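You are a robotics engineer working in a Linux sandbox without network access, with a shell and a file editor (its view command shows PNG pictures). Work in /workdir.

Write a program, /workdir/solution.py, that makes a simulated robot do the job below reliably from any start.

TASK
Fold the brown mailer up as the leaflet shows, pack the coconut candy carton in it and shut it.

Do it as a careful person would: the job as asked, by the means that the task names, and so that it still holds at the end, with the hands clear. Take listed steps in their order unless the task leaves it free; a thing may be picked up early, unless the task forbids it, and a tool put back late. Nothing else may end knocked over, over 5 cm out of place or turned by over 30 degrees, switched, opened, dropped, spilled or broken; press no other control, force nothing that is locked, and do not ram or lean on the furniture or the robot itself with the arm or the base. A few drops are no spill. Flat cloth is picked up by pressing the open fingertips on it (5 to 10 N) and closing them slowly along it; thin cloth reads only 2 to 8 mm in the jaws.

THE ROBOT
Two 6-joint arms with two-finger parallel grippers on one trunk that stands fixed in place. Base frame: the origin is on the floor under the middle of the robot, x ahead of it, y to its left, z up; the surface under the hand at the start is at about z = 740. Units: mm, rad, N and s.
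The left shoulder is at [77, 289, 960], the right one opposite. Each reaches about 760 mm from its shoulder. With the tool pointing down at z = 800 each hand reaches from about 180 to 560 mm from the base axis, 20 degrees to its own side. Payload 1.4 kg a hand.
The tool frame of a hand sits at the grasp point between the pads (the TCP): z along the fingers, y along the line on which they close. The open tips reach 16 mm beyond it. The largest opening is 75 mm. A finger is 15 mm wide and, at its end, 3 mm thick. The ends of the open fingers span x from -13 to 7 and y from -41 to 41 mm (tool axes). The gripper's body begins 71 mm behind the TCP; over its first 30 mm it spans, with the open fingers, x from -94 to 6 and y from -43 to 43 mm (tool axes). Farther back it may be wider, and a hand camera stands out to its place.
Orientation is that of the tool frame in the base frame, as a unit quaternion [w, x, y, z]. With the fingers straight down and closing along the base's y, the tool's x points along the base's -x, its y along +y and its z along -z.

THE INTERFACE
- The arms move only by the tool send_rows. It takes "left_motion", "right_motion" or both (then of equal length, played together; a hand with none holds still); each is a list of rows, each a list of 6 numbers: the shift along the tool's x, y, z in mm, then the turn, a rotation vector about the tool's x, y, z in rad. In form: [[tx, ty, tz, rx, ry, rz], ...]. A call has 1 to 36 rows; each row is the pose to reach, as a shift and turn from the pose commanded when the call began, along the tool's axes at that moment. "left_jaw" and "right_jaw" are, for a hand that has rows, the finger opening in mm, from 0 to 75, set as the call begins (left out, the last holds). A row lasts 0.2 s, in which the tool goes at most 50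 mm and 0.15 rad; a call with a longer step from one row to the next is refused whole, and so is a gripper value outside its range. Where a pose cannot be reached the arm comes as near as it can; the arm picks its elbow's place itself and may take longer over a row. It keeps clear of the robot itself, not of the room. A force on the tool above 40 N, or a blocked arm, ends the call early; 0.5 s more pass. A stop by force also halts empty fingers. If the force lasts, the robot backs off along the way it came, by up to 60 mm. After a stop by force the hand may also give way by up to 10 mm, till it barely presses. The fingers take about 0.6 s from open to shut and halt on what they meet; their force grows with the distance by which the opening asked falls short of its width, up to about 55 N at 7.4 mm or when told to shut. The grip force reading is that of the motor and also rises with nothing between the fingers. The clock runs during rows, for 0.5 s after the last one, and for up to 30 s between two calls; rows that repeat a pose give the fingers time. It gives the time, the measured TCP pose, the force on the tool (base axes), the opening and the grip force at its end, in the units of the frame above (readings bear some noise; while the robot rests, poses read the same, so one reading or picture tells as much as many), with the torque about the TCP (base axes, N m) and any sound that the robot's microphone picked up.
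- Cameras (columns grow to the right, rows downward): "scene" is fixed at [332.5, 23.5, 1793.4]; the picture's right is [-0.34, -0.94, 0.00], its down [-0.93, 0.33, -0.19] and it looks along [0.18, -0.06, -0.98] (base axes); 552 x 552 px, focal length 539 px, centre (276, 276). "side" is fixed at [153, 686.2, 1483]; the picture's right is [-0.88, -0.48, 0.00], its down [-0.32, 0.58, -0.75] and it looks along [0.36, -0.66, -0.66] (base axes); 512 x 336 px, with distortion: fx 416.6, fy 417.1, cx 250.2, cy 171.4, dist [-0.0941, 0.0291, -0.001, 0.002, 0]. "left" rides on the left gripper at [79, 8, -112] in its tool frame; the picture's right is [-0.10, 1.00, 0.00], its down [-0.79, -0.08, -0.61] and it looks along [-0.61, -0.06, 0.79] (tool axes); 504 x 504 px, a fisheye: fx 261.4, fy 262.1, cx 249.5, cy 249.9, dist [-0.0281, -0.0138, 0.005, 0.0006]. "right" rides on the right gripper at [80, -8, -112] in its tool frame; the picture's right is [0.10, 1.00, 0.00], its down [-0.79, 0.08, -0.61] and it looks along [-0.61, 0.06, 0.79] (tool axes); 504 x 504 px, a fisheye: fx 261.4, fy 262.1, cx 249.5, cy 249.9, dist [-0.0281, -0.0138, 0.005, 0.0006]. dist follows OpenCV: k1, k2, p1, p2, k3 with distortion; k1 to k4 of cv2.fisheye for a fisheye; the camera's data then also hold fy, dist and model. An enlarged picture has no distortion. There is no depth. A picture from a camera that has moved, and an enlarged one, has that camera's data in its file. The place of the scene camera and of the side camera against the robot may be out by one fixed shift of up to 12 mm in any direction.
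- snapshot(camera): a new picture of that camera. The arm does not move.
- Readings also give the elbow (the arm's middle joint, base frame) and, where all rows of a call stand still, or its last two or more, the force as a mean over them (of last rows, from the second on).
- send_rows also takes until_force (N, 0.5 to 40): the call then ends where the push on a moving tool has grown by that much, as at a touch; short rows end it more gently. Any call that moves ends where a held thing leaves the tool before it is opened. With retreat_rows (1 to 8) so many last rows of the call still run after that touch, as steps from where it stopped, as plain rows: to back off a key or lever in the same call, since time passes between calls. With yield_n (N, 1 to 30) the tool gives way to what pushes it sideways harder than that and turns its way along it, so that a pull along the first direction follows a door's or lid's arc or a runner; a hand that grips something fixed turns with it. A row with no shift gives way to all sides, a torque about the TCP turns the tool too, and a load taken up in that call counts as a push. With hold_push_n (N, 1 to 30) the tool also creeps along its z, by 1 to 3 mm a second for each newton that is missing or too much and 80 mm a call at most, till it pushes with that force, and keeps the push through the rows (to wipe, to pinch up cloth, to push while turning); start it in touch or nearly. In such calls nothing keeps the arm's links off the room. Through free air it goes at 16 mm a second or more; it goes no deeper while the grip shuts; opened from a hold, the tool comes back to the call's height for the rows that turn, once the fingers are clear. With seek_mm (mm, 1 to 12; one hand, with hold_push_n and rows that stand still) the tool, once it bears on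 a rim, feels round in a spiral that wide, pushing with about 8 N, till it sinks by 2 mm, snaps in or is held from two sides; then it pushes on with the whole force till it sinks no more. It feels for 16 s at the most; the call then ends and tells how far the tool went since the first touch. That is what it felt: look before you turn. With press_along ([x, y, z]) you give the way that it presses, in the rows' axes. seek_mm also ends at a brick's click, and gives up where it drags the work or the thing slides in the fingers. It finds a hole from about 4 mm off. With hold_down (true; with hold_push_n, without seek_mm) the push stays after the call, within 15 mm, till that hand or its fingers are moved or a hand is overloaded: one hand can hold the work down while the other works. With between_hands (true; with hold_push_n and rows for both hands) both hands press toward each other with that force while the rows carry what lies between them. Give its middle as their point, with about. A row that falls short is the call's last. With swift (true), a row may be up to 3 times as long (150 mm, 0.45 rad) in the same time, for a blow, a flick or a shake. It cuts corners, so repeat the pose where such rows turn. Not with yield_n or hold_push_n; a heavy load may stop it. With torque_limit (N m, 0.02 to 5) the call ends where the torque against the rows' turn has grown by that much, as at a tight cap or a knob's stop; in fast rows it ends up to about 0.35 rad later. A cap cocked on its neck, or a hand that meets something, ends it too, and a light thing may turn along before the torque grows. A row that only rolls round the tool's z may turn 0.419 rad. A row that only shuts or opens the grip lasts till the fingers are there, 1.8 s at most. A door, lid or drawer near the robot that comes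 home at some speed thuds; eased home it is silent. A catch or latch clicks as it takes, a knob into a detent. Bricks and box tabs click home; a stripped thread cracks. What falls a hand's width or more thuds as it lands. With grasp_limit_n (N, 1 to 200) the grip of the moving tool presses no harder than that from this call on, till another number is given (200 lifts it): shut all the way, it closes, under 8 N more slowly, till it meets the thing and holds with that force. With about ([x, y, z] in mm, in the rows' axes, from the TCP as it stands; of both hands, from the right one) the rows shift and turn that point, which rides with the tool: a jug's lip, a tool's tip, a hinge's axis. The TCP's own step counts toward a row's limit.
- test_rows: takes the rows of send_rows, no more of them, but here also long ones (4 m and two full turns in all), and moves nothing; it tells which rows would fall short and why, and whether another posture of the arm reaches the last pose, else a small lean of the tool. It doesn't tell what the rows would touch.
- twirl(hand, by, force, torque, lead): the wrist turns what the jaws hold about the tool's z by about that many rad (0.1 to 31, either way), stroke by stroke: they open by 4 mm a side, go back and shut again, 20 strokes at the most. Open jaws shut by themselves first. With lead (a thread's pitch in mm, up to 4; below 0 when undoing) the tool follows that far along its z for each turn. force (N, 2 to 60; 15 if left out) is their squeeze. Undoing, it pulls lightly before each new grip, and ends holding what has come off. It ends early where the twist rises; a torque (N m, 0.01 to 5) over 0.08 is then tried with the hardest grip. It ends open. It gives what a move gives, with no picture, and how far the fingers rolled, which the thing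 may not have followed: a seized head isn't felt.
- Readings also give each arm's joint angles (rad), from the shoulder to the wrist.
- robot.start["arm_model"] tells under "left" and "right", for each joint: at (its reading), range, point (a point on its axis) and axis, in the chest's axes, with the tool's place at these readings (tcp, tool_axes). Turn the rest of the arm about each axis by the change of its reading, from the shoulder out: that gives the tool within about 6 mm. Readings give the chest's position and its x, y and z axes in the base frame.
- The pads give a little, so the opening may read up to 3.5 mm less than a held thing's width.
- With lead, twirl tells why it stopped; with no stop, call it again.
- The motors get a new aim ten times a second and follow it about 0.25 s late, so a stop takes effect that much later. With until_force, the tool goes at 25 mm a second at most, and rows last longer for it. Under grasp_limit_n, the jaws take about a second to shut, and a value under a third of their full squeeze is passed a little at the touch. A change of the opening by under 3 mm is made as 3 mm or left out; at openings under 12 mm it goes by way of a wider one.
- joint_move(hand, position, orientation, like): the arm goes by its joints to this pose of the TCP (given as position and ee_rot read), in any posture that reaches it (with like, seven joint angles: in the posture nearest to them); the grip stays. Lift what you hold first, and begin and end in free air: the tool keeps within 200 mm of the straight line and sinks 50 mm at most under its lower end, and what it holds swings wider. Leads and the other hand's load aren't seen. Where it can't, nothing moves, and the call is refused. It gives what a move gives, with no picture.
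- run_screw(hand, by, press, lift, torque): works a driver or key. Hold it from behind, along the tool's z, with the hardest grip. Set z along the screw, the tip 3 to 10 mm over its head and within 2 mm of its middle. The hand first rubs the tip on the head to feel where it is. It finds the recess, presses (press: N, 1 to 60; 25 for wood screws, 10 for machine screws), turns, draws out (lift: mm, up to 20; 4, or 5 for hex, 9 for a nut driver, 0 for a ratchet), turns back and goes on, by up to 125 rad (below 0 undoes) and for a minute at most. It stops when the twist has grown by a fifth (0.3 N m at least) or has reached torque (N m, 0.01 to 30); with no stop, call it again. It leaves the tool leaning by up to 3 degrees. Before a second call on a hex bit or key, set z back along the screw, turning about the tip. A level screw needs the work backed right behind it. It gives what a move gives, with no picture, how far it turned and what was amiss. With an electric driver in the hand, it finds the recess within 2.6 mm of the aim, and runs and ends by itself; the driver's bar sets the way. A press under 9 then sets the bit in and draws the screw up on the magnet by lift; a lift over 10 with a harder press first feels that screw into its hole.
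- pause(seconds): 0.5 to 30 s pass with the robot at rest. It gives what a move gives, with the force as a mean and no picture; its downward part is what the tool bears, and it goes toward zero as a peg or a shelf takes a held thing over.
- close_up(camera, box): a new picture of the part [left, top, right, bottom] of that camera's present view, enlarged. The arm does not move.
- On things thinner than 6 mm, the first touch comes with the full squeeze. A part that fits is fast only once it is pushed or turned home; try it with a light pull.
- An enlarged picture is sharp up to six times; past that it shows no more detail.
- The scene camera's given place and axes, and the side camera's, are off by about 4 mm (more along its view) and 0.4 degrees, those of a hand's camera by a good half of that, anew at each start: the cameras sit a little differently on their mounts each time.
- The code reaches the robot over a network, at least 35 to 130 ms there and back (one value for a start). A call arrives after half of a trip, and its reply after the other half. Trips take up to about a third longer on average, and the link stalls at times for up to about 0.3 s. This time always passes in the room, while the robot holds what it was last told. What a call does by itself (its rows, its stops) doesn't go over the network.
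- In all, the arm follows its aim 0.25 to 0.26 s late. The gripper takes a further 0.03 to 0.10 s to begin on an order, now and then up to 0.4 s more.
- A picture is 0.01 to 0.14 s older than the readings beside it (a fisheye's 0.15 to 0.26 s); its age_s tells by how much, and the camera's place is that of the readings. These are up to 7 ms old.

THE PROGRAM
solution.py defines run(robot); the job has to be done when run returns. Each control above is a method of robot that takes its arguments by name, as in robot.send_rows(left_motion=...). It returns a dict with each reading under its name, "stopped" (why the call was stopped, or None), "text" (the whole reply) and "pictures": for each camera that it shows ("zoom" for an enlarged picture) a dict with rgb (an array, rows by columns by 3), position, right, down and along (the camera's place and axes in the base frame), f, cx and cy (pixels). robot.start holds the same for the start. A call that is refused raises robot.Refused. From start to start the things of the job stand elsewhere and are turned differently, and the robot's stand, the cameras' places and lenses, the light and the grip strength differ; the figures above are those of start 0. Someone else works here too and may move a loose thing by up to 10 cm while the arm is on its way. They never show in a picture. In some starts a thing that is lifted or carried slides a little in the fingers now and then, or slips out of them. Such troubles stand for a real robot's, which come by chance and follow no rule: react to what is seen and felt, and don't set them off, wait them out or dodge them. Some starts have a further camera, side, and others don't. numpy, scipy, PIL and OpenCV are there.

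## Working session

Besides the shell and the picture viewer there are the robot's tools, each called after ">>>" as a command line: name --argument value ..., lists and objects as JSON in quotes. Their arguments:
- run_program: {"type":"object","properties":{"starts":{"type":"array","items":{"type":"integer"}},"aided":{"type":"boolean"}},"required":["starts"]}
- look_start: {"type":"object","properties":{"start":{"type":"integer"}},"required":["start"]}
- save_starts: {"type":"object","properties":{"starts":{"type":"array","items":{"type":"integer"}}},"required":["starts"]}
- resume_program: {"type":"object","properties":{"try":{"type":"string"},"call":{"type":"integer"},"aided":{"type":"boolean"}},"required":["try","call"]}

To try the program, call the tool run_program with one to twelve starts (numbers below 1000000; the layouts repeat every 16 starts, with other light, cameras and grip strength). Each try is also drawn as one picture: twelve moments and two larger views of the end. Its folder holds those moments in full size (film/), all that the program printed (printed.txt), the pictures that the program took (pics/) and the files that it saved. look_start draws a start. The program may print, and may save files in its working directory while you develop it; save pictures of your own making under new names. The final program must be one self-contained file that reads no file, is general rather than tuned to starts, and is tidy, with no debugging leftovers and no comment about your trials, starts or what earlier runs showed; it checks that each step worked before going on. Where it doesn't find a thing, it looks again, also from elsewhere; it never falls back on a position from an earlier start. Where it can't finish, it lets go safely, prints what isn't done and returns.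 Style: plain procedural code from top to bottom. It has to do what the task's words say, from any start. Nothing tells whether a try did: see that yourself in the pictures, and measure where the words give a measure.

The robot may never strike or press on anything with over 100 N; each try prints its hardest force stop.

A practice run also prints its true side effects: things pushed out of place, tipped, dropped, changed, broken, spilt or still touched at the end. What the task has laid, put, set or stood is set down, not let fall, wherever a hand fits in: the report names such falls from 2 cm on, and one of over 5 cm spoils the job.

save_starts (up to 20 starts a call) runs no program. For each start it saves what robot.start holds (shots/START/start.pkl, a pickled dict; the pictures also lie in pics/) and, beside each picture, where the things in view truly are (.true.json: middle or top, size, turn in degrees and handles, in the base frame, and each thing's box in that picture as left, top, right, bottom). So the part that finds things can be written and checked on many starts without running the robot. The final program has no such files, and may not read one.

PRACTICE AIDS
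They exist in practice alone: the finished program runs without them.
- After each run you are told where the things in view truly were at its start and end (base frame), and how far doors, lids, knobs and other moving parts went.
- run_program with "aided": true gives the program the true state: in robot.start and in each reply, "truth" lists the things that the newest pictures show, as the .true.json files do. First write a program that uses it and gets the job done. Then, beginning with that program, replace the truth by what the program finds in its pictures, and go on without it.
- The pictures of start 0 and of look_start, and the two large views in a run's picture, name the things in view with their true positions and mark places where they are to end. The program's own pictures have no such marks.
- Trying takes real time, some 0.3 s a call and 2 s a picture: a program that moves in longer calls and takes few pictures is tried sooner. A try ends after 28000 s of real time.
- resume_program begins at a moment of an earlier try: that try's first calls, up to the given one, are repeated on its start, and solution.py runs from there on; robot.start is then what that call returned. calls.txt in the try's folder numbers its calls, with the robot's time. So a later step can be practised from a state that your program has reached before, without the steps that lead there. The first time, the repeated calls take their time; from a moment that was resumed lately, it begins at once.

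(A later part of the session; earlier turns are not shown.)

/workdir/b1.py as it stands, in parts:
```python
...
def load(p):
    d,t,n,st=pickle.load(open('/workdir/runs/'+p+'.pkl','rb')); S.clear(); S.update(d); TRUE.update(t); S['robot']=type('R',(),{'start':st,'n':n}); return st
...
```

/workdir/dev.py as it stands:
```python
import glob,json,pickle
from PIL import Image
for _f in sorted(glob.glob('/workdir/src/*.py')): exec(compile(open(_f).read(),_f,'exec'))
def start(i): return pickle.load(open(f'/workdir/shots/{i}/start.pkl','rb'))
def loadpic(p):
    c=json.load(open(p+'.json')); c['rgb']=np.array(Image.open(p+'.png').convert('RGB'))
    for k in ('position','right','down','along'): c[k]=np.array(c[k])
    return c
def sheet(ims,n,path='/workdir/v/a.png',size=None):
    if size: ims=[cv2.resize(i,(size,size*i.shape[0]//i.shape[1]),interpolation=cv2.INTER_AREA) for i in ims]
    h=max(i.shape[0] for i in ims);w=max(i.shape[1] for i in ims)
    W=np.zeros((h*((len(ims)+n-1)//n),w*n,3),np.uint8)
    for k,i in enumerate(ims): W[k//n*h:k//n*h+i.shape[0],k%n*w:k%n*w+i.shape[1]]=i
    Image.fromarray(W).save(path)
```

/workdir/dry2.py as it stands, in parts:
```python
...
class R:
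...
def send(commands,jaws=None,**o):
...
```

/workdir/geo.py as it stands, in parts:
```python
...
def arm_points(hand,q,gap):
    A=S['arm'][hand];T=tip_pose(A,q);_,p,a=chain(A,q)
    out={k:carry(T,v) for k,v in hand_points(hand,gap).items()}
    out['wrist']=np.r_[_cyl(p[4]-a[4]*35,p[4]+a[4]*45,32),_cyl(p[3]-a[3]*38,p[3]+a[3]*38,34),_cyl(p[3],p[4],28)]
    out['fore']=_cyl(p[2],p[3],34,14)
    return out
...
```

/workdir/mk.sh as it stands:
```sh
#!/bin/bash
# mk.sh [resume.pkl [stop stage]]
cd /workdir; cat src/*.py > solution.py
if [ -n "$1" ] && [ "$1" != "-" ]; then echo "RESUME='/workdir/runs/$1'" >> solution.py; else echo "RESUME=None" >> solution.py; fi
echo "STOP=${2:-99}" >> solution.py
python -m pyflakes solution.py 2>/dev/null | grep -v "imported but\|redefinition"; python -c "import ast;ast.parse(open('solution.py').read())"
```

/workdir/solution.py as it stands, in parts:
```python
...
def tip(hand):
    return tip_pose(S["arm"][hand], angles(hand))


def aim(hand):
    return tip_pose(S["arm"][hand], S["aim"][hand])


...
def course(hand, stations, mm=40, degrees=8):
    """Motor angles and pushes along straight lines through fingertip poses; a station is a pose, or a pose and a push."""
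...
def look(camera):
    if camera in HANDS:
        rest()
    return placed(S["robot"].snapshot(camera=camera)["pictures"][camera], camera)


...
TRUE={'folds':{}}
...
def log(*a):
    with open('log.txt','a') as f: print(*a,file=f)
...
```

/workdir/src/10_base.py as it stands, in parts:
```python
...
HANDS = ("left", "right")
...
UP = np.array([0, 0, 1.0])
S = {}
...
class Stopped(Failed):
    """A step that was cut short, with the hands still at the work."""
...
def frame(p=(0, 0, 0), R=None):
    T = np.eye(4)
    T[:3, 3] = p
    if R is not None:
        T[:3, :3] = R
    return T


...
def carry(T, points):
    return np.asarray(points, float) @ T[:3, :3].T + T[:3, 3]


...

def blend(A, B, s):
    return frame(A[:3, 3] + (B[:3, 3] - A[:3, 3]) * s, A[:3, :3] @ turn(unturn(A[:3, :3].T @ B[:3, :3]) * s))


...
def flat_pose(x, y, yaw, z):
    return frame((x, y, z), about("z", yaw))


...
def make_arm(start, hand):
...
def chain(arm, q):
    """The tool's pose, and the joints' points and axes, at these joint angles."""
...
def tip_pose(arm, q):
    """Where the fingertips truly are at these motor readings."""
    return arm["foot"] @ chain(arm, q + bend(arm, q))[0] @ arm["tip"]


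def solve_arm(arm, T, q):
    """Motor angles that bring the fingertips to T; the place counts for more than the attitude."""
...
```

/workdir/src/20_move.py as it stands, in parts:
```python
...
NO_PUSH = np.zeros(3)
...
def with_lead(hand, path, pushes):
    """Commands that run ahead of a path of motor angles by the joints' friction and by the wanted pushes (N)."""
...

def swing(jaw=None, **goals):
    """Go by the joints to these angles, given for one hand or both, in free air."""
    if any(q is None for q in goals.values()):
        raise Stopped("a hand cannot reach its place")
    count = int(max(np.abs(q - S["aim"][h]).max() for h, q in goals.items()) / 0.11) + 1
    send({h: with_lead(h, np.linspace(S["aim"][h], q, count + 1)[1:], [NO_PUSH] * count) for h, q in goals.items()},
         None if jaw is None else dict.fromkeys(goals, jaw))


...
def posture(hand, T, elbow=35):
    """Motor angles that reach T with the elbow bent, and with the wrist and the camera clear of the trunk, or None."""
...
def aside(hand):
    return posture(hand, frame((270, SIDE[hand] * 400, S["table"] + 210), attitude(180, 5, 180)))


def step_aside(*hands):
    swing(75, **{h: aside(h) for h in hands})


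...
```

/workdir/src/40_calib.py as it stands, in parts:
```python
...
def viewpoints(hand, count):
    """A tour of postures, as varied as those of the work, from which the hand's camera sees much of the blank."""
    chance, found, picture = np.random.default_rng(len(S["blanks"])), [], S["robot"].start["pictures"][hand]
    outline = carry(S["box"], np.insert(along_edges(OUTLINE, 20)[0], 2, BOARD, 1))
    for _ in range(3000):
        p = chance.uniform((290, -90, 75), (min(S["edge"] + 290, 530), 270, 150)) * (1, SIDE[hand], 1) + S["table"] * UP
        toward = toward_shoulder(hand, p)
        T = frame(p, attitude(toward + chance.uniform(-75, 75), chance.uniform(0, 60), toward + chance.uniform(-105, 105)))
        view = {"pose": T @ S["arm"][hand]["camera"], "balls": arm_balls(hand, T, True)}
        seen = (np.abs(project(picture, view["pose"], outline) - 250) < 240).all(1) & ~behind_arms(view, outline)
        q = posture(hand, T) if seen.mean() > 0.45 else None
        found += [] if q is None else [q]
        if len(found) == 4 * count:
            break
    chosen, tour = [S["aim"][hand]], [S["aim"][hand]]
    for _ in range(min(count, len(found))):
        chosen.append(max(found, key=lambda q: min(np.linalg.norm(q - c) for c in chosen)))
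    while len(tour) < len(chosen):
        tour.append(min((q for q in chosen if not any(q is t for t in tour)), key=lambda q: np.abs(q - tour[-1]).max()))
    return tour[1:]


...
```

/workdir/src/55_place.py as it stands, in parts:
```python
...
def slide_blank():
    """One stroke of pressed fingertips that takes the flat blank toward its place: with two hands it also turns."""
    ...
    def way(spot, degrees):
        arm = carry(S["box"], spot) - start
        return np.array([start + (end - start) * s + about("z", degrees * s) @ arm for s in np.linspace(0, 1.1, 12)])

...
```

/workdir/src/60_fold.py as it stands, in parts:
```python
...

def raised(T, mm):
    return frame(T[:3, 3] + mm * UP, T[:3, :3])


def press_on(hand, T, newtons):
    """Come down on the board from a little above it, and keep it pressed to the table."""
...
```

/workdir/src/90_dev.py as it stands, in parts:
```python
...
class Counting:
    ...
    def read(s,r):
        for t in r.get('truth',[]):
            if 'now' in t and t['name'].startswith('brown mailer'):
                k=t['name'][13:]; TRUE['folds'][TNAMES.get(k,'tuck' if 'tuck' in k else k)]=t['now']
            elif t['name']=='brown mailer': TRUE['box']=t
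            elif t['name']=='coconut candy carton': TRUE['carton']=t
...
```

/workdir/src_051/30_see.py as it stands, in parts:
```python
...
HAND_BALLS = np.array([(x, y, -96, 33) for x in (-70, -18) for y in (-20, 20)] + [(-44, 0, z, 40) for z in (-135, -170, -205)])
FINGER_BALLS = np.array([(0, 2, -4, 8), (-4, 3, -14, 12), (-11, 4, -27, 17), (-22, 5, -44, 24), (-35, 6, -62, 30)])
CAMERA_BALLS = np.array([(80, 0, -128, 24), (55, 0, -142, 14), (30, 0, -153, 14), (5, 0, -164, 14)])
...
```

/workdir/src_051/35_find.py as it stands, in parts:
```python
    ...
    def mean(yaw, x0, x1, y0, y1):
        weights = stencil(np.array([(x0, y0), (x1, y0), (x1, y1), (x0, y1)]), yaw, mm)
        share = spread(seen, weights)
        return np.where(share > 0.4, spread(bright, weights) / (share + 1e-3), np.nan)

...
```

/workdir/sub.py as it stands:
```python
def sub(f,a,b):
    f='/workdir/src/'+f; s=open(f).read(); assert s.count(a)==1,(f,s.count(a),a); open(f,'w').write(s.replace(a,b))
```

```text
Traceback (most recent call last):
  File "solution.py", line 1835, in run
    job()
    ~~~^^
  File "solution.py", line 1805, in job
    attempt(place_blank)
    ~~~~~~~^^^^^^^^^^^^^
  File "solution.py", line 1886, in attempt
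    try: _attempt(step,*args)
         ~~~~~~~~^^^^^^^^^^^^
  File "solution.py", line 1793, in attempt
    return step(*args)
  File "solution.py", line 1194, in place_blank
    see_mailer("left")
    ~~~~~~~~~~^^^^^^^^
  File "solution.py", line 847, in see_mailer
    worked = [*worked] + ["lid" if "back" in S["locked"] else "back"] * (S["folds"]["back"] > 45)
                         ~~~~~~~~~~~~~~~~~~~~~~~~~~~~~~~~~~~~~~~~~~~~~^~~~~~~~~~~~~~~~~~~~~~~~~~~
TypeError: can't multiply sequence by non-int of type 'numpy.bool'

start 110: the program crashed; ended at 157 s after 86 calls; force stops 0; side effects: none; picture: runs/054_start110/film.png
truly, at the start (base frame, mm): brown mailer middle [420.0, 320.0, 741.0], turned -98.0 degrees; coconut candy carton middle [710.0, 30.0, 756.0], turned -115.0 degrees; brown mailer inside top [424.0, 320.0, 743.0], turned -98.0 degrees; brown mailer front wall middle [334.0, 332.0, 741.0], turned to 0.0 degrees (shut 90.0, open 0.0); brown mailer right front ear middle [319.0, 217.0, 741.0], turned to -0.0 degrees (shut 90.0, open 0.0); brown mailer right outer wall middle [404.0, 199.0, 741.0], turned to -0.0 degrees (shut 90.0, open 0.0); brown mailer left front ear middle [350.0, 447.0, 741.0], turned to -0.0 degrees (shut 90.0, open 0.0); brown mailer right wall top middle [400.0, 167.0, 741.0], turned to 0.0 degrees (shut 90.0, open 0.0); brown mailer right inner wall middle [396.0, 135.0, 741.0], turned to 0.0 degrees (shut 90.0, open 0.0); brown mailer left outer wall middle [437.0, 442.0, 741.0], turned to -0.0 degrees (shut 90.0, open 0.0); brown mailer back wall middle [508.0, 308.0, 741.0], turned to -0.0 degrees (shut 90.0, open 0.0); brown mailer right back ear middle [491.0, 194.0, 741.0], turned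 to 0.0 degrees (shut 90.0, open 0.0); brown mailer left wall top middle [441.0, 474.0, 741.0], turned to 0.0 degrees (shut 90.0, open 0.0); cross pin middle [611.0, -304.0, 754.0], turned -90.0 degrees; cross pin middle [611.0, -268.0, 754.0], turned -90.0 degrees; cross pin middle [611.0, -232.0, 754.0], turned -90.0 degrees
truly, at the end (base frame, mm): brown mailer middle [373.0, 169.0, 742.0], turned -96.0 degrees; coconut candy carton middle [411.0, -429.0, 756.0], turned -179.0 degrees; brown mailer inside top [377.0, 168.0, 743.0], turned -96.0 degrees; brown mailer left front ear middle [299.0, 293.0, 742.0], turned to 0.0 degrees (shut 90.0, open 0.0); brown mailer left inner wall middle [392.0, 354.0, 742.0], turned to 0.0 degrees (shut 90.0, open 0.0); brown mailer left wall top middle [389.0, 323.0, 742.0], turned to -0.0 degrees (shut 90.0, open 0.0); brown mailer left outer wall middle [386.0, 291.0, 742.0], turned to 0.0 degrees (shut 90.0, open 0.0); brown mailer front wall middle [286.0, 178.0, 742.0], turned to 0.1 degrees (shut 90.0, open 0.0); brown mailer left back ear middle [471.0, 275.0, 742.0], turned to 0.1 degrees (shut 90.0, open 0.0); brown mailer back wall middle [461.0, 160.0, 741.0], turned to -0.0 degrees (shut 90.0, open 0.0); cross pin middle [611.0, -304.0, 754.0], turned -90.0 degrees; brown mailer left lid wing middle [559.0, 254.0, 742.0], turned to 0.0 degrees (shut 90.0, open 0.0); brown mailer right front ear middle [275.0, 62.0, 742.0], turned to 0.0 degrees (shut 90.0, open 0.0); cross pin middle [611.0, -268.0, 754.0], turned -90.0 degrees; cross pin middle [611.0, -232.0, 754.0], turned -90.0 degrees; brown mailer right outer wall middle [361.0, 47.0, 741.0], turned to -0.0 degrees (shut 90.0, open 0.0)
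truly, parts that move: brown mailer front wall turns from 90 (shut) to 0 (open) degrees: 0 at the start, 0 to 0.1 on the way, 0.1 at the end; brown mailer right front ear turns from 90 (shut) to 0 (open) degrees: -0 at the start, -0 to -0 on the way, 0 at the end; brown mailer right outer wall turns from 90 (shut) to 0 (open) degrees: -0 at the start, -0 to -0 on the way, -0 at the end; brown mailer left front ear turns from 90 (shut) to 0 (open) degrees: -0 at the start, -0 to -0 on the way, 0 at the end; brown mailer right wall top turns from 90 (shut) to 0 (open) degrees: 0 at the start, 0 to 0 on the way, 0 at the end; brown mailer right inner wall turns from 90 (shut) to 0 (open) degrees: 0 at the start, 0 to 0 on the way, 0 at the end; brown mailer left outer wall turns from 90 (shut) to 0 (open) degrees: -0 at the start, -0 to -0 on the way, 0 at the end; brown mailer back wall turns from 90 (shut) to 0 (open) degrees: -0 at the start, -0 to -0 on the way, -0 at the end
Traceback (most recent call last):
  File "solution.py", line 1835, in run
    job()
    ~~~^^
  File "solution.py", line 1805, in job
    attempt(place_blank)
    ~~~~~~~^^^^^^^^^^^^^
  File "solution.py", line 1886, in attempt
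    try: _attempt(step,*args)
         ~~~~~~~~^^^^^^^^^^^^
  File "solution.py", line 1793, in attempt
    return step(*args)
  File "solution.py", line 1194, in place_blank
    see_mailer("left")
    ~~~~~~~~~~^^^^^^^^
  File "solution.py", line 847, in see_mailer
    worked = [*worked] + ["lid" if "back" in S["locked"] else "back"] * (S["folds"]["back"] > 45)
                         ~~~~~~~~~~~~~~~~~~~~~~~~~~~~~~~~~~~~~~~~~~~~~^~~~~~~~~~~~~~~~~~~~~~~~~~~
TypeError: can't multiply sequence by non-int of type 'numpy.bool'

start 111: the program crashed; ended at 127 s after 78 calls; force stops 0; side effects: none; picture: runs/054_start111/film.png
truly, at the start (base frame, mm): brown mailer middle [438.0, 109.0, 741.0], turned -49.0 degrees; coconut candy carton middle [363.0, -82.0, 756.0], turned -100.0 degrees; brown mailer inside top [441.0, 111.0, 743.0], turned -49.0 degrees; brown mailer left wall top middle [337.0, 226.0, 741.0], turned to 0.0 degrees (shut 90.0, open 0.0); brown mailer left inner wall middle [316.0, 250.0, 741.0], turned to 0.0 degrees (shut 90.0, open 0.0); brown mailer left outer wall middle [358.0, 202.0, 741.0], turned to -0.0 degrees (shut 90.0, open 0.0); brown mailer left front ear middle [297.0, 140.0, 741.0], turned to -0.0 degrees (shut 90.0, open 0.0); brown mailer left back ear middle [428.0, 253.0, 741.0], turned to 0.0 degrees (shut 90.0, open 0.0); brown mailer front wall middle [371.0, 52.0, 741.0], turned to 0.0 degrees (shut 90.0, open 0.0); brown mailer right front ear middle [448.0, -36.0, 741.0], turned to -0.0 degrees (shut 90.0, open 0.0); brown mailer back wall middle [505.0, 166.0, 741.0], turned to -0.0 degrees (shut 90.0, open 0.0); brown mailer left lid wing middle [504.0, 302.0, 741.0], turned to 0.0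 degrees (shut 90.0, open 0.0); brown mailer lid middle [570.0, 223.0, 741.0], turned to -0.0 degrees (shut 90.0, open 0.0); brown mailer right outer wall middle [518.0, 16.0, 741.0], turned to -0.0 degrees (shut 90.0, open 0.0); brown mailer right wall top middle [539.0, -9.0, 741.0], turned to 0.0 degrees (shut 90.0, open 0.0); cross pin middle [511.0, -246.0, 754.0], turned -90.0 degrees
truly, at the end (base frame, mm): brown mailer middle [385.0, 49.0, 741.0], turned -49.0 degrees; coconut candy carton middle [369.0, -426.0, 756.0], turned -179.0 degrees; brown mailer inside top [388.0, 51.0, 743.0], turned -49.0 degrees; cross pin middle [511.0, -354.0, 754.0], turned -90.0 degrees; cross pin middle [511.0, -318.0, 754.0], turned -90.0 degrees; brown mailer left inner wall middle [262.0, 189.0, 742.0], turned to -0.0 degrees (shut 90.0, open 0.0); cross pin middle [511.0, -282.0, 754.0], turned -90.0 degrees; brown mailer left back ear middle [374.0, 193.0, 742.0], turned to 0.0 degrees (shut 90.0, open 0.0); brown mailer left wall top middle [283.0, 165.0, 742.0], turned to -0.0 degrees (shut 90.0, open 0.0); brown mailer left lid wing middle [449.0, 242.0, 742.0], turned to 0.0 degrees (shut 90.0, open 0.0); pin rest middle [510.0, -300.0, 749.0], turned -90.0 degrees; cross pin middle [511.0, -246.0, 754.0], turned -90.0 degrees; brown mailer left outer wall middle [304.0, 141.0, 742.0], turned to 0.0 degrees (shut 90.0, open 0.0); press spindle middle [615.0, -345.0, 788.0], turned 0.0 degrees; cross beam middle [615.0, -430.0, 756.0], turned 0.0 degrees; brown mailer right front ear middle [397.0, -96.0, 742.0], turned to 0.0 degrees (shut 90.0, open 0.0)
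truly, parts that move: brown mailer left wall top turns from 90 (shut) to 0 (open) degrees: 0 at the start, 0 to 0 on the way, -0 at the end; brown mailer left inner wall turns from 90 (shut) to 0 (open) degrees: 0 at the start, 0 to 0 on the way, -0 at the end; brown mailer left outer wall turns from 90 (shut) to 0 (open) degrees: -0 at the start, -0 to -0 on the way, 0 at the end; brown mailer left front ear turns from 90 (shut) to 0 (open) degrees: -0 at the start, -0 to -0 on the way, 0 at the end; brown mailer left back ear turns from 90 (shut) to 0 (open) degrees: 0 at the start, 0 to 0 on the way, 0 at the end; brown mailer front wall turns from 90 (shut) to 0 (open) degrees: 0 at the start, 0 to 0 on the way, 0 at the end; brown mailer right front ear turns from 90 (shut) to 0 (open) degrees: -0 at the start, -0 to -0 on the way, 0 at the end; brown mailer back wall turns from 90 (shut) to 0 (open) degrees: -0 at the start, -0 to -0 on the way, -0 at the end
Traceback (most recent call last):
  File "solution.py", line 1835, in run
    job()
    ~~~^^
  File "solution.py", line 1805, in job
    attempt(place_blank)
    ~~~~~~~^^^^^^^^^^^^^
  File "solution.py", line 1886, in attempt
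    try: _attempt(step,*args)
         ~~~~~~~~^^^^^^^^^^^^
  File "solution.py", line 1793, in attempt
    return step(*args)
  File "solution.py", line 1194, in place_blank
    see_mailer("left")
    ~~~~~~~~~~^^^^^^^^
  File "solution.py", line 847, in see_mailer
    worked = [*worked] + ["lid" if "back" in S["locked"] else "back"] * (S["folds"]["back"] > 45)
                         ~~~~~~~~~~~~~~~~~~~~~~~~~~~~~~~~~~~~~~~~~~~~~^~~~~~~~~~~~~~~~~~~~~~~~~~~
TypeError: can't multiply sequence by non-int of type 'numpy.bool'
```

```bash
cd /workdir && python - <<'E'
from sub import sub
sub('37_mailer.py','''    worked = [*worked] + ["lid" if "back" in S["locked"] else "back"] * (S["folds"]["back"] > 45)
''','''    if S["folds"]["back"] > 45:
        worked += ("lid" if "back" in S["locked"] else "back",)
''')
E
grep -v "^gauge\|^==" runs/054_start102/log.txt | cut -c1-170 | grep -v "^ " | tail -22; echo; grep -v "^gauge\|^==\|^ " runs/054_start109/log.txt | cut -c1-150 | tail -60 | awk 'NR<45'
```

```text
## 1 calibrate (6,)
moved 0.0
calibrated 0.94 [6, 6] [327.8 103.3 740.3] -55.7 [ 0.2  0.  -0.1 -1.7  0.1  0.7  0.6  1.   1.3 -0.2 -0.5 -0.3  0.2 -1.4 -0.   0.3  0.2 -0.6  0.3 -0.2 -0.4  1.6 -0.2 -0.1 
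## 2 park_carton ()
carton score 1.49 0.44
carton score 1.14 0.42
carton [ 361.  -229.   740.3] [ 360.5 -230.1  756.3]
gripped 51.2 r 293,-160,15.2 F2,4,1  319,108,741 -55
## 3 place_blank ()
look72 0.37 [err -0.0 0.4 -0.1 ] l -276,120,210.5 F0,-2,-2  

RETRY Stopped a move ended early: stopped in row 10 (right hand): the force on the tool passed its limit at 40 N (the readings are from after the stop); the commanded pos

## 1 calibrate (6,)
moved 24.7
moved 33.5
moved 28.1
RETRY Failed the arms could not be calibrated
moved 34.9
moved 0.4
calibrated 0.88 [6, 6] [483.1  -0.9 740.3] -143.8 [-0.1  0.3  0.3  0.5  0.1 -0.6  0.2  0.4  0.8  0.1 -0.4 -0.2  0.1 -1.5  0.  -0.1 -0.2 -0.1 -0.6 -0.1
## 2 park_carton ()
carton score 1.47 0.45
carton score 1.41 0.44
carton [ 394.  -359.   740.3] [ 393.5 -360.3  756.3]
gripped 51.2 r 281,237,15.2 F1,-0,1  491,-2,742 -144
## 3 place_blank ()
look237 0.30 [err 0.2 0.1 0.0 ] l -63,-447,211.6 F3,-0,0  
```

```bash
cd /workdir && grep -n "" runs/054_start102/calls.txt | sed -n '72,84p' | cut -c1-260; ls runs/054_start109 | head -20; sed -n '1,12p' runs/054_start109/calls.txt | cut -c1-200; for s in 96 97 99 100 104 106 107 108 110 111; do echo $s $(grep "moved\|RETRY\|drag\|pressed" runs/054_start$s/log.txt | cut -c1-60); done
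```

```text
72:72 108.3 s close_up
73:73 114.1 s send_rows
74:74 115.1 s send_rows
75:75 117.5 s send_rows
76:76 118.7 s send_rows
77:77 120.0 s send_rows
78:78 121.8 s send_rows
79:79 122.9 s send_rows
80:80 124.3 s send_rows
81:81 126.3 s send_rows
82:82 130.0 s send_rows
83:83 135.0 s send_rows
84:84 135.8 s joint_move
calls.txt
film
film.png
log.txt
look237.pkl
pics
printed.txt
s1.pkl
s2.pkl
solution.py
1 1.1 s joint_move
2 2.4 s joint_move
3 3.1 s send_rows
4 3.3 s snapshot
5 3.9 s close_up
6 7.5 s send_rows
7 8.6 s pause
8 8.7 s snapshot
9 11.9 s send_rows
10 13.0 s pause
11 13.1 s snapshot
12 16.3 s send_rows
96 moved 0.0
97 moved 0.0
99 moved 0.6
100 moved 0.0
104 moved 0.1
106 moved 0.0 drag 55 right 35 [655. -86. 740.5] [653. -85. 740.5] pressed [-2.6 -0.8 -2.4] [0.0, -0.8, 6.7]
107 moved 0.4
108 moved 0.1
110 moved 0.0 drag 55 right 55 [710. 20. 740.9] [709. 20. 740.9] pressed [ 0.9 2.8 -2.3] [-10.1, -5.2, 8.8]
111 moved 0.0
```

View /workdir/runs/054_start109/film.png

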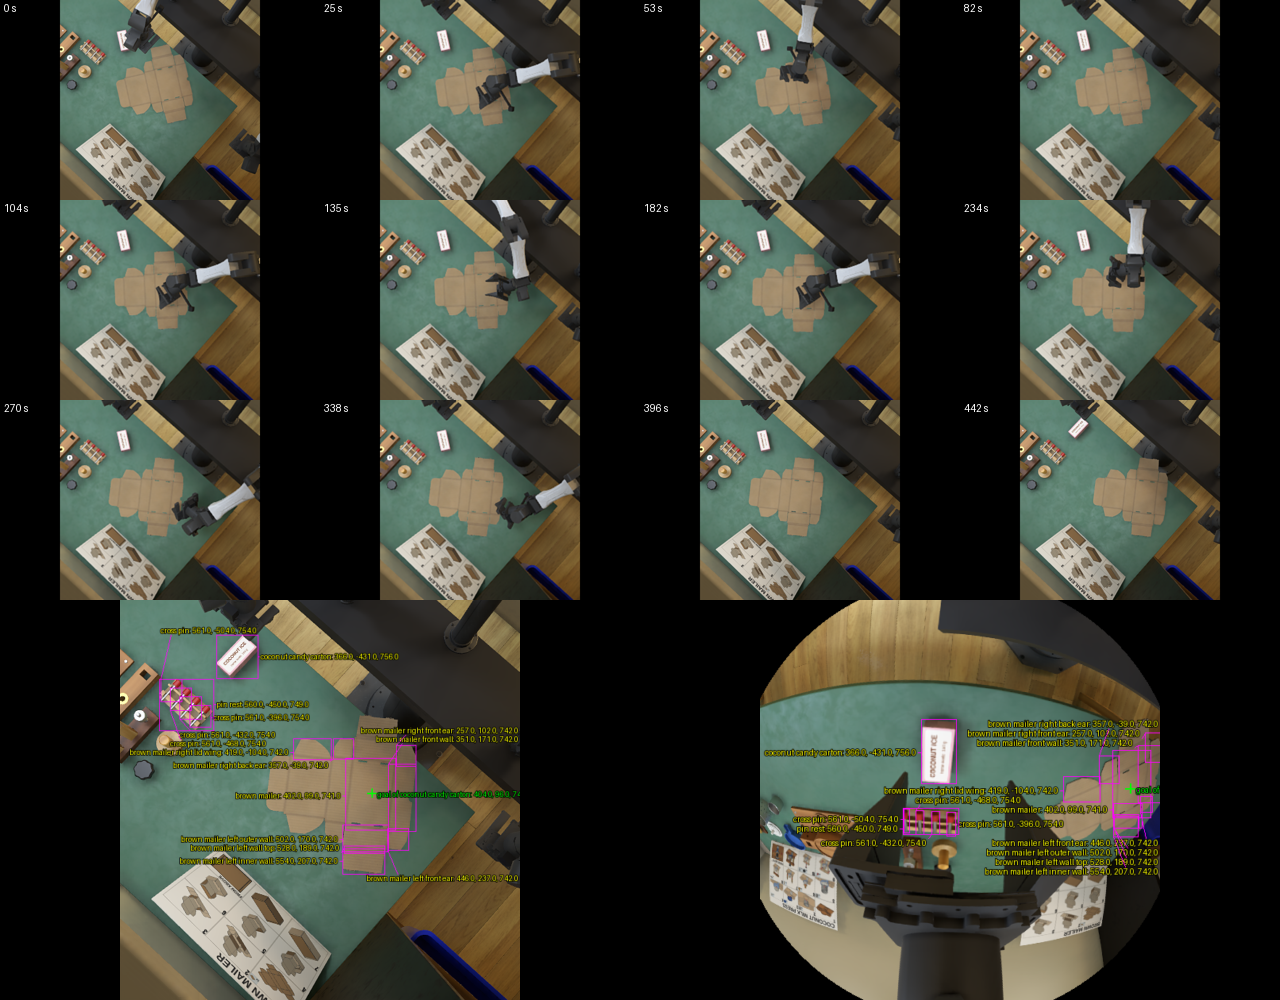

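```bash
cd /workdir && cat > t5.py <<'E'
from dry2 import *
import dev
L=[(446,54,-34,255),(432,208,-57,283),(447,73,-14,293),(446,87,-94,297),(486,28,13,240),(438,118,-105,293),(319,108,-55,207),(473,204,-88,290),(402,228,-104,250),(439,176,-51,250),(442,178,-78,237),(443,19,-85,362),(287,41,-82,198),(409,-20,-125,250),(420,320,-98,285),(438,109,-49,195)]
for h in HANDS: S['arm'][h]=make_arm(R.start,h); S['reply'][h+'_finger_gap']=75
S['blanks']=[]
for i,(x,y,yaw,e) in enumerate(L):
    S['box']=flat_pose(x,y,yaw,740); S['edge']=e; out=[]
    for h in HANDS:
        S['aim'][h]=aside(h); tour=[aside(h)]+viewpoints(h,6)+[aside(h)]
        out.append([int(min(min(Q[:,2].min() for Q in arm_points(h,q,75).values()) for q in np.linspace(a,b,12))-740) for a,b in zip(tour,tour[1:])])
    print(i,out)
E
python t5.py
```

```text
0 [[53, 53, 90, 104, 93, 108, 108], [132, 52, 41, 45, 28, 71, 87]]
1 [[100, 50, 52, 85, 66, 89, 114], [132, 52, 41, 45, 28, 71, 87]]
2 [[93, 89, 108, 76, 71, 74, 74], [132, 52, 41, 45, 28, 71, 87]]
3 [[93, 71, 87, 108, 90, 47, 47], [132, 52, 41, 45, 3, 61, 129]]
4 [[132, 71, 45, 47, 76, 104, 108], [132, 52, 41, 75, 104, 34, 47]]
5 [[93, 90, 108, 87, 79, 90, 91], [132, 52, 41, 45, 3, 61, 129]]
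6 [[121, 86, 63, 74, 104, 104, 108], [132, 52, 40, 74, 104, 34, 47]]
7 [[90, 90, 108, 79, 50, 19, 89], [132, 52, 41, 45, 28, 71, 87]]
8 [[90, 90, 108, 79, 50, 19, 89], [132, 52, 41, 45, 28, 71, 87]]
9 [[100, 50, 19, 66, 89, 108, 108], [132, 52, 41, 45, 28, 71, 87]]
10 [[90, 90, 108, 79, 50, 19, 89], [132, 52, 41, 45, 28, 71, 87]]
11 [[93, 71, 87, 108, 90, 47, 47], [132, 52, 41, 45, 3, 61, 129]]
12 [[132, 71, 46, 34, 93, 108, 108], [132, 52, 40, 74, 104, 34, 47]]
13 [[132, 71, 45, 5, 87, 108, 129], [132, 52, 41, 45, 3, 61, 129]]
14 [[53, 53, 57, 57, 93, 89, 114], [132, 52, 41, 53, 66, 34, 47]]
15 [[90, 90, 85, 31, 40, 52, 132], [132, 52, 40, 47, 29, 70, 87]]
```

```bash
cd /workdir && python - <<'E'
from sub import sub
sub('20_move.py','''def swing(jaw=None, **goals):
    """Go by the joints to these angles, given for one hand or both, in free air."""
    if any(q is None for q in goals.values()):
        raise Stopped("a hand cannot reach its place")
    count = int(max(np.abs(q - S["aim"][h]).max() for h, q in goals.items()) / 0.11) + 1
    send({h: with_lead(h, np.linspace(S["aim"][h], q, count + 1)[1:], [NO_PUSH] * count) for h, q in goals.items()},
         None if jaw is None else dict.fromkeys(goals, jaw))
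''','''def clearance(T):
    """How high the lowest part of an open hand is above the table."""
    fingers = FINGER_BALLS + (0, 37, 0, 0)
    balls = np.vstack([HAND_BALLS, CAMERA_BALLS, fingers, fingers * (1, -1, 1, 1)])
    return (carry(T, balls[:, :3])[:, 2] - balls[:, 3]).min() - S["table"]


def arch(hand, goal, count):
    """Even steps of the joints toward a goal, lifted where the hand would dip on the way."""
    path = np.linspace(S["aim"][hand], goal, count + 1)
    poses = [tip_pose(S["arm"][hand], q) for q in path]
    heights = np.array([clearance(T) for T in poses])
    lifts = np.linspace(heights[0], heights[-1], count + 1) - heights
    return [solve_arm(S["arm"][hand], raised(T, lift), q)[0] if lift > 1 else q for q, T, lift in zip(path, poses, lifts)][1:]


def swing(jaw=None, **goals):
    """Go by the joints to these angles, given for one hand or both, in free air."""
    if any(q is None for q in goals.values()):
        raise Stopped("a hand cannot reach its place")
    count = int(max(np.abs(q - S["aim"][h]).max() for h, q in goals.items()) / 0.11) + 1
    send({h: with_lead(h, arch(h, q, count), [NO_PUSH] * count) for h, q in goals.items()},
         None if jaw is None else dict.fromkeys(goals, jaw))
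''')
sub('60_fold.py','''def raised(T, mm):
    return frame(T[:3, 3] + mm * UP, T[:3, :3])


''','')
sub('10_base.py','''def blend(A, B, s):''','''def raised(T, mm):
    return frame(T[:3, 3] + mm * UP, T[:3, :3])


def blend(A, B, s):''')
sub('40_calib.py','''        q = posture(hand, T) if seen.mean() > 0.45 else None''','''        q = posture(hand, T) if seen.mean() > 0.45 and clearance(T) > 58 else None''')
sub('40_calib.py','''(290, -90, 75), (min(S["edge"] + 290, 530), 270, 150))''','''(290, -90, 80), (min(S["edge"] + 290, 530), 270, 160))''')
s=open('t5.py').read().replace("for q in np.linspace(a,b,12))-740)","for q in (S['aim'].update({h:a}) or arch(h,b,12)))-740)")
open('t5.py','w').write(s)
E
python t5.py | head -16
cat > t6.py <<'E'
from dry2 import *
import dev
d=pickle.load(open('runs/054_start102/s2.pkl','rb'))[0]; r=S['robot']; S.update(d); S['robot']=r; S['reply']=dict(S['reply'])
S['box']=pickle.load(open('runs/054_start102/look072.pkl','rb'))['est'][0]
step_aside(*HANDS)
_s=dev.send
def s2(c,j=None,**o):
    for h,cs in c.items():
        for i in (0,9,len(cs)-1):
            if i<len(cs):
                T,p,_=chain(S['arm'][h],cs[i]); print(h,i,len(cs),np.degrees(cs[i]).round(),carry(T,(0,0,16)).round(),'cam',carry(T,(79,0,-112)).round(),'wr',p[3].round(),p[4].round())
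    _s(c,j,**o)
dev.send=s2
slide_blank()
E
python t6.py
```

```text
0 [[142, 82, 52, 64, 101, 117, 124], [142, 80, 52, 58, 84, 95, 104]]
1 [[100, 102, 120, 82, 80, 89, 151], [142, 80, 52, 58, 84, 95, 104]]
2 [[100, 102, 117, 82, 80, 89, 151], [142, 84, 85, 95, 82, 52, 76]]
3 [[100, 95, 103, 124, 99, 52, 75], [142, 82, 52, 62, 95, 100, 145]]
4 [[100, 95, 103, 124, 99, 52, 75], [142, 134, 111, 82, 52, 65, 91]]
5 [[100, 104, 117, 95, 99, 99, 108], [142, 134, 95, 96, 82, 52, 76]]
6 [[130, 96, 80, 88, 111, 117, 124], [142, 77, 78, 86, 111, 52, 75]]
7 [[96, 97, 102, 117, 117, 99, 108], [142, 80, 52, 58, 84, 95, 104]]
8 [[96, 97, 102, 117, 117, 99, 108], [142, 84, 85, 95, 82, 52, 76]]
9 [[100, 102, 117, 82, 80, 89, 151], [142, 80, 52, 58, 84, 95, 104]]
10 [[96, 97, 102, 117, 117, 99, 108], [142, 84, 85, 95, 82, 52, 76]]
11 [[100, 95, 103, 124, 99, 52, 75], [142, 143, 95, 100, 52, 64, 108]]
12 [[142, 82, 52, 66, 117, 126, 144], [142, 77, 78, 52, 66, 111, 121]]
13 [[142, 82, 52, 64, 103, 128, 145], [142, 82, 52, 62, 95, 100, 145]]
14 [[100, 102, 120, 130, 96, 80, 91], [72, 72, 52, 65, 92, 111, 122]]
15 [[140, 99, 101, 100, 102, 117, 124], [142, 134, 95, 96, 82, 52, 74]]
left 0 12 [-20.   1. 109.  67.  89. -29.] [291. 405. 939.] cam [ 205.  416. 1062.] wr [ 318.  394. 1197.] [ 359.  409. 1126.]
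left 9 12 [  3.  29. 106.  28.  92. -68.] [483. 326. 810.] cam [421. 397. 927.] wr [ 423.  281. 1059.] [482. 278. 999.]
left 11 12 [  8.  35. 106.  19.  93. -77.] [512. 288. 780.] cam [462. 366. 898.] wr [ 430.  247. 1023.] [492. 238. 966.]
right 0 12 [-16.  -1. 113.  65.  89. -27.] [ 288. -383.  930.] cam [ 203. -397. 1053.] wr [ 315. -373. 1189.] [ 358. -385. 1118.]
right 9 12 [ 41.  16. 127.  21.  92. -64.] [ 351. -111.  807.] cam [ 340. -208.  922.] wr [ 279. -113. 1057.] [324. -74. 997.]
right 11 12 [ 53.  20. 130.  10.  93. -72.] [315. -44. 781.] cam [ 330. -140.  896.] wr [ 230.  -73. 1024.] [268. -23. 968.]
left 0 1 [  8.  41. 109.  12.  93. -77.] [499. 289. 733.] cam [452. 367. 852.] wr [424. 248. 978.] [484. 239. 919.]
left 0 1 [  8.  41. 109.  12.  93. -77.] [499. 289. 733.] cam [452. 367. 852.] wr [424. 248. 978.] [484. 239. 919.]
right 0 1 [ 53.  28. 132.   0.  93. -71.] [314. -44. 742.] cam [ 328. -140.  857.] wr [230. -73. 985.] [267. -23. 929.]
right 0 1 [ 53.  28. 132.   0.  93. -71.] [314. -44. 742.] cam [ 328. -140.  857.] wr [230. -73. 985.] [267. -23. 929.]
left 0 20 [  8.  41. 109.  12.  93. -76.] [499. 289. 730.] cam [451. 367. 849.] wr [424. 248. 975.] [484. 239. 916.]
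left 9 20 [ 10.  32. 128.   9.  91. -73.] [399. 286. 720.] cam [364. 366. 842.] wr [355. 247. 973.] [407. 238. 908.]
left 19 20 [ 17.  13. 138.  10.  94. -73.] [385. 256. 791.] cam [341. 340. 908.] wr [ 299.  226. 1033.] [358. 208. 977.]
right 0 20 [ 53.  28. 132.  -0.  93. -71.] [314. -44. 739.] cam [ 328. -140.  853.] wr [230. -73. 982.] [267. -23. 926.]
right 9 20 [ 35.  38. 117.   7.  92. -73.] [ 420. -103.  728.] cam [ 411. -197.  845.] wr [ 337. -102.  974.] [387. -67. 916.]
right 19 20 [ 29.  39.  93.  25.  91. -74.] [512. -98. 803.] cam [ 489. -197.  914.] wr [ 416. -101. 1045.] [472. -70. 991.]
```

```bash
cd /workdir && grep RETRY runs/054_start102/log.txt | cut -c1-700; ls runs/054_start102/film; python - <<'E'
from PIL import Image
import glob
fs=sorted(glob.glob('/workdir/runs/054_start102/film/*'))[-4:]
ims=[Image.open(f).convert('RGB') for f in fs]
W=Image.new('RGB',(sum(i.width for i in ims[:3]),ims[0].height)); x=0
for i in ims[:3]: W.paste(i,(x,0)); x+=i.width
W.save('/workdir/v/a.png'); print(fs,W.size)
E
```

```text
RETRY Stopped a move ended early: stopped in row 10 (right hand): the force on the tool passed its limit at 40 N (the readings are from after the stop); the commanded pose is now the measured one
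00_0s.png
01_11s.png
02_27s.png
03_46s.png
04_57s.png
05_70s.png
06_79s.png
07_90s.png
08_102s.png
09_122s.png
10_137s.png
11_138s.png
['/workdir/runs/054_start102/film/08_102s.png', '/workdir/runs/054_start102/film/09_122s.png', '/workdir/runs/054_start102/film/10_137s.png', '/workdir/runs/054_start102/film/11_138s.png'] (1920, 400)
```

```bash
cd /workdir && python - <<'E'
from PIL import Image
import glob
fs=sorted(glob.glob('/workdir/runs/054_start102/film/*'))[-4:-2]
ims=[Image.open(f).convert('RGB') for f in fs]
W=Image.new('RGB',(sum(i.width for i in ims),ims[0].height)); x=0
for i in ims: W.paste(i,(x,0)); x+=i.width
W.save('/workdir/v/a.png')
E
tail -c 1500 runs/054_start102/printed.txt | head -5; sed -n '55,90p' runs/054_start102/calls.txt | tr '\n' ';'
```

```text
Traceback (most recent call last):
55 88.2 s send_rows;56 88.9 s send_rows;57 89.7 s send_rows;58 90.8 s send_rows;59 91.6 s send_rows;60 92.4 s send_rows;61 93.1 s send_rows;62 96.7 s send_rows;63 100.7 s send_rows;64 102.0 s send_rows;65 103.4 s send_rows;66 105.0 s send_rows;67 106.5 s send_rows;68 106.6 s snapshot;69 107.1 s close_up;70 108.2 s pause;71 108.2 s snapshot;72 108.3 s close_up;73 114.1 s send_rows;74 115.1 s send_rows;75 117.5 s send_rows;76 118.7 s send_rows;77 120.0 s send_rows;78 121.8 s send_rows;79 122.9 s send_rows;80 124.3 s send_rows;81 126.3 s send_rows;82 130.0 s send_rows;83 135.0 s send_rows;84 135.8 s joint_move;85 136.6 s joint_move;86 137.3 s send_rows;87 137.4 s snapshot;88 137.9 s close_up;
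```

View /workdir/v/a.png

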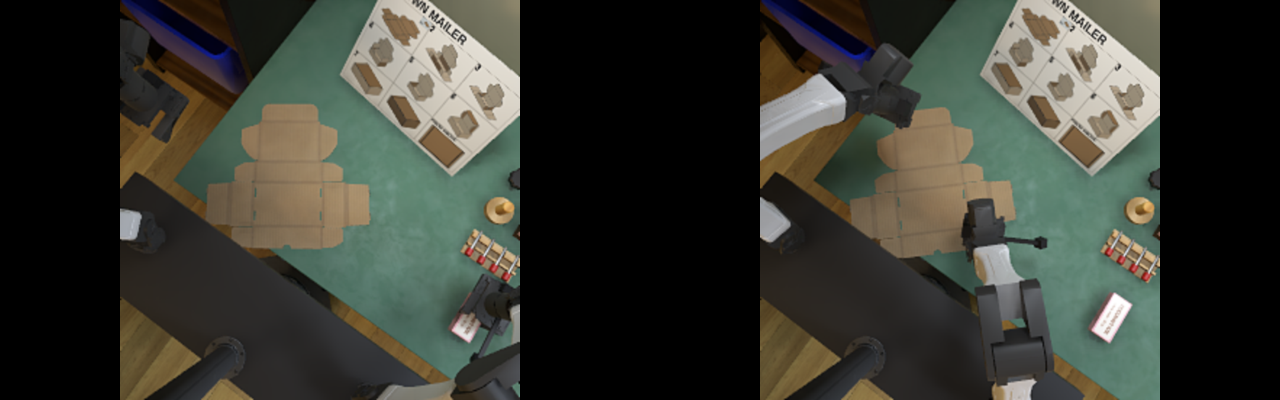

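```bash
cd /workdir && grep "^==" runs/054_start102/log.txt; ./mk.sh 054_start102/s2.pkl 3 && cat >> solution.py <<'E'
def glide_both(stations, jaws=None):
    courses = {h: course(h, s) for h, s in stations.items()}
    if max(len(c[0]) for c in courses.values())<10 or S.get('nodbg',0)>1:
        send({h: with_lead(h, *c) for h, c in courses.items()}, jaws); return
    S['nodbg']=S.get('nodbg',0)+1
    n=max(len(c[0]) for c in courses.values())
    for i in range(0,n,3):
        send({h: with_lead(h, c[0][i:i+3] or c[0][-1:], c[1][i:i+3] or c[1][-1:]) for h, c in courses.items()})
        log(i,*[(h[0],aim(h)[:3,3].round(),(tip(h)[:3,3]-aim(h)[:3,3]).round(),np.array(S['reply'][h+'_wrist_force']).round()) for h in courses],TRUE['box']['centre'],TRUE['box']['yaw'])
        if i==9: look('right')
E
```

```text
== s1 call 46 t 75
== s2 call 66 t 105
```

>>> resume_program --try "054_start102" --call 66 --aided true

```text
start 102: the program ran to its end; ended at 249 s after 95 calls; force stops 3, the hardest at 40 N; side effects: none; picture: runs/055_start102/film.png
truly, at the start (base frame, mm): brown mailer middle [319.0, 108.0, 741.0], turned -55.0 degrees; coconut candy carton middle [356.0, -225.0, 756.0], turned -119.0 degrees; brown mailer inside top [323.0, 110.0, 743.0], turned -55.0 degrees; brown mailer back wall middle [392.0, 158.0, 741.0], turned to -0.0 degrees (shut 90.0, open 0.0); brown mailer right front ear middle [314.0, -37.0, 741.0], turned to -0.0 degrees (shut 90.0, open 0.0); brown mailer left back ear middle [325.0, 253.0, 741.0], turned to 0.0 degrees (shut 90.0, open 0.0); brown mailer left outer wall middle [250.0, 209.0, 741.0], turned to -0.0 degrees (shut 90.0, open 0.0); brown mailer lid middle [463.0, 207.0, 741.0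], turned to -0.0 degrees (shut 90.0, open 0.0); brown mailer right inner wall middle [425.0, -46.0, 741.0], turned to 0.0 degrees (shut 90.0, open 0.0); brown mailer left lid wing middle [405.0, 293.0, 741.0], turned to 0.0 degrees (shut 90.0, open 0.0); brown mailer right wall top middle [407.0, -19.0, 741.0], turned to 0.0 degrees (shut 90.0, open 0.0); brown mailer left wall top middle [231.0, 235.0, 741.0], turned to 0.0 degrees (shut 90.0, open 0.0); brown mailer right outer wall middle [389.0, 7.0, 741.0], turned to -0.0 degrees (shut 90.0, open 0.0); brown mailer right back ear middle [457.0, 62.0, 741.0], turned to 0.0 degrees (shut 90.0, open 0.0); brown mailer front wall middle [247.0, 58.0, 741.0], turned to 0.0 degrees (shut 90.0, open 0.0); brown mailer left inner wall middle [213.0, 262.0, 741.0], turned to 0.0 degrees (shut 90.0, open 0.0)
truly, at the end (base frame, mm): brown mailer middle [389.0, 4.0, 742.0], turned -4.0 degrees; coconut candy carton middle [346.0, -429.0, 756.0], turned -180.0 degrees; brown mailer inside top [389.0, 8.0, 743.0], turned -4.0 degrees; brown mailer tuck flap middle [405.0, 261.0, 741.0], turned to -0.0 degrees (shut 90.0, open 0.0); cross pin middle [511.0, -382.0, 754.0], turned -90.0 degrees; cross pin middle [511.0, -418.0, 754.0], turned -90.0 degrees; brown mailer left lid wing middle [297.0, 186.0, 742.0], turned to 0.0 degrees (shut 90.0, open 0.0); cross pin middle [511.0, -346.0, 754.0], turned -90.0 degrees; cross pin middle [511.0, -454.0, 754.0], turned -90.0 degrees; pin rest middle [510.0, -400.0, 749.0], turned -90.0 degrees; brown mailer lid middle [400.0, 178.0, 742.0], turned to 0.0 degrees (shut 90.0, open 0.0); brown mailer left back ear middle [279.0, 98.0, 742.0], turned to 0.0 degrees (shut 90.0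, open 0.0); press spindle middle [615.0, -445.0, 788.0], turned 0.0 degrees; brown mailer left front ear middle [268.0, -75.0, 742.0], turned to 0.0 degrees (shut 90.0, open 0.0); brown mailer front wall middle [383.0, -83.0, 742.0], turned to 0.0 degrees (shut 90.0, open 0.0); brown mailer right lid wing middle [503.0, 173.0, 742.0], turned to 0.0 degrees (shut 90.0, open 0.0)
truly, parts that move: brown mailer back wall turns from 90 (shut) to 0 (open) degrees: -0 at the start, -0 to -0 on the way, -0 at the end; brown mailer right front ear turns from 90 (shut) to 0 (open) degrees: -0 at the start, -0 to -0 on the way, -0 at the end; brown mailer left back ear turns from 90 (shut) to 0 (open) degrees: 0 at the start, 0 to 0 on the way, 0 at the end; brown mailer left outer wall turns from 90 (shut) to 0 (open) degrees: -0 at the start, -0 to -0 on the way, 0 at the end; brown mailer lid turns from 90 (shut) to 0 (open) degrees: -0 at the start, -0 to -0 on the way, 0 at the end; brown mailer right inner wall turns from 90 (shut) to 0 (open) degrees: 0 at the start, 0 to 0.1 on the way, 0.1 at the end; brown mailer left lid wing turns from 90 (shut) to 0 (open) degrees: 0 at the start, 0 to 0 on the way, 0 at the end; brown mailer right wall top turns from 90 (shut) to 0 (open) degrees: 0 at the start, -0.1 to 0 on the way, -0.1 at the end
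not done, the mailer is not packed and shut: stopped
```

```bash
cd /workdir && cut -c1-260 runs/055_start102/log.txt | sed 's/array//g;s/  */ /g'
```

```text
## 3 place_blank ()
look72 0.37 [err -0.0 0.4 -0.1 ] l -276,120,210.5 F0,-2,-2 319,108,741 -55
0 ('l', ([514., 284., 743.]), ([-2., -0., -1.]), ([-0., -0., 7.])) ('r', ([324., -41., 743.]), ([-1., -2., -1.]), ([ 0., -1., 7.])) [319.0, 108.0, 742.0] -55.0
3 ('l', ([495., 288., 743.]), ([ 1., -2., -1.]), ([5., 0., 3.])) ('r', ([358., -63., 743.]), ([ 4., -7., -2.]), ([-4., -2., 5.])) [321.0, 98.0, 742.0] -51.0

RETRY Stopped a move ended early: stopped in row 3 (right hand): the force on the tool passed its limit at 40 N (the readings are from after the stop); the commanded pose is now the measured one
look93 0.33 [err 0.1 0.4 0.1 ] l -268,192,209.9 F2,2,0 319,81,742 -44
0 ('l', ([475., 290., 743.]), ([-1., -1., -1.]), ([-1., 1., 8.])) ('r', ([351., -66., 743.]), ([-3., -2., -1.]), ([-0., 0., 6.])) [319.0, 81.0, 742.0] -44.0
3 ('l', ([455., 292., 743.]), ([ 2., -1., -0.]), ([6., 0., 3.])) ('r', ([388., -79., 743.]), ([ 3., -4., -1.]), ([-4., -2., 3.])) [318.0, 75.0, 742.0] -41.0

RETRY Stopped a move ended early: stopped in row 3 (right hand): the force on the tool passed its limit at 40 N (the readings are from after the stop); the commanded pose is now the measured one
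look114 0.32 [err -0.0 0.7 -0.1 ] l -243,247,209.3 F1,2,1 314,65,742 -36

RETRY Stopped a move ended early: stopped in row 12 (right hand): the force on the tool passed its limit at 40 N (the readings are from after the stop); the commanded pose is now the measured one
look133 0.34 [err -0.2 0.9 0.1 ] l -211,306,209.6 F3,4,2 328,42,742 -25
look142 0.34 [err 0.2 1.0 0.1 ] l -160,373,209.7 F0,-0,-3 364,12,742 -9
look151 0.34 [err -0.4 1.8 0.6 ] l -153,391,210.9 F1,-2,-2 389,4,742 -4
== s3 call 151 t 238
 short left 0.2 3.4 [-23. -6. 97. 85. 89. -25.]
 short left 0.2 3.4 [-23. -6. 97. 85. 89. -25.]
```

```bash
cd /workdir && sed -n '1,60p' src_051/55_place.py; grep -h -A6 "## 3" runs/051_start{6,10,1}/log.txt | cut -c1-130 | head -30
```

```text
# ---------------------------------------------------------------- laying the blank where both hands can work on it

BLANK_MIDDLE = np.array([0, 70, BOARD])
SPOTS = np.array([(s * x, y, BOARD) for s in (-1, 1) for x, y in (
    (0, 255), (45, 255), (105, 187), (117, 85), (185, 28), (185, -28), (117, -85), (50, -88))], float)


def easy_pose(hand, p, lean=25, roll=60):
    """A pose with the fingertips at p and the wrist leaning toward the arm's own shoulder."""
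    toward = toward_shoulder(hand, p)
    return frame(p, attitude(toward, lean, toward + SIDE[hand] * roll))


def slide_blank(goal):
    """One stroke of pressed fingertips that takes the flat blank toward the goal."""
    start, end = carry(S["box"], BLANK_MIDDLE), carry(goal, BLANK_MIDDLE)
    far = np.linalg.norm(end - start) > 90
    twist = 0 if far else np.clip(wrap(yaw_of(goal) - yaw_of(S["box"])), -45, 45)

    def way(spot):
        arm = carry(S["box"], spot) - start
        return np.array([start + (end - start) * s + about("z", twist * s) @ arm for s in np.linspace(0, 1.1, 12)])

    ways = {}
    if far:
        hand = "left" if start[1] > 0 else "right"
        ways[hand] = way((0, 40, BOARD))
    for hand in () if far else HANDS:
        for w in sorted((way(spot) for spot in SPOTS), key=lambda w: -SIDE[hand] * w[:, 1].mean()):
            if w[:, 0].min() > max(S["edge"] + 12, 270) and all(posture(hand, easy_pose(hand, p)) is not None for p in w[[0, -1]]):
                ways[hand] = w
                break
    poses = {h: [easy_pose(h, p) for p in w] for h, w in ways.items()}
    drags = {h: 3 * np.gradient(w, axis=0) / (np.linalg.norm(np.gradient(w, axis=0), axis=1)[:, None] + 0.1) for h, w in ways.items()}
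    if len(poses) < 2 - far:
        raise Failed("the hands cannot both reach the blank")
    for hand in HANDS:
        if hand not in poses:
            swing(hand, aside(hand))
    glide_both({h: [raised(p[0], 40), raised(p[0], 6)] for h, p in poses.items()}, {h: 0 for h in poses})
    glide_both({h: [raised(p[0], 3), p[0], (p[0], -5 * UP)] + [(T, d - 5 * UP) for T, d in zip(p, drags[h])]
                + [(p[-1], drags[h][-1] - 5 * UP)] * 2 + [p[-1], raised(p[-1], 40)] for h, p in poses.items()})


def place_blank():
    """Lay the blank before the robot, with its lid to the left."""
    goal = flat_pose(np.clip(S["edge"] + 85, 410, 450), 0, 0, S["table"])
    for _ in range(12):
        see_mailer("left", "right")
        if abs(wrap(yaw_of(S["box"]))) < 4 and np.linalg.norm(S["box"][:2, 3] - goal[:2, 3]) < 12:
            return
        slide_blank(goal)
        note("slid", "left")
    raise Failed("the blank would not slide into place")
```

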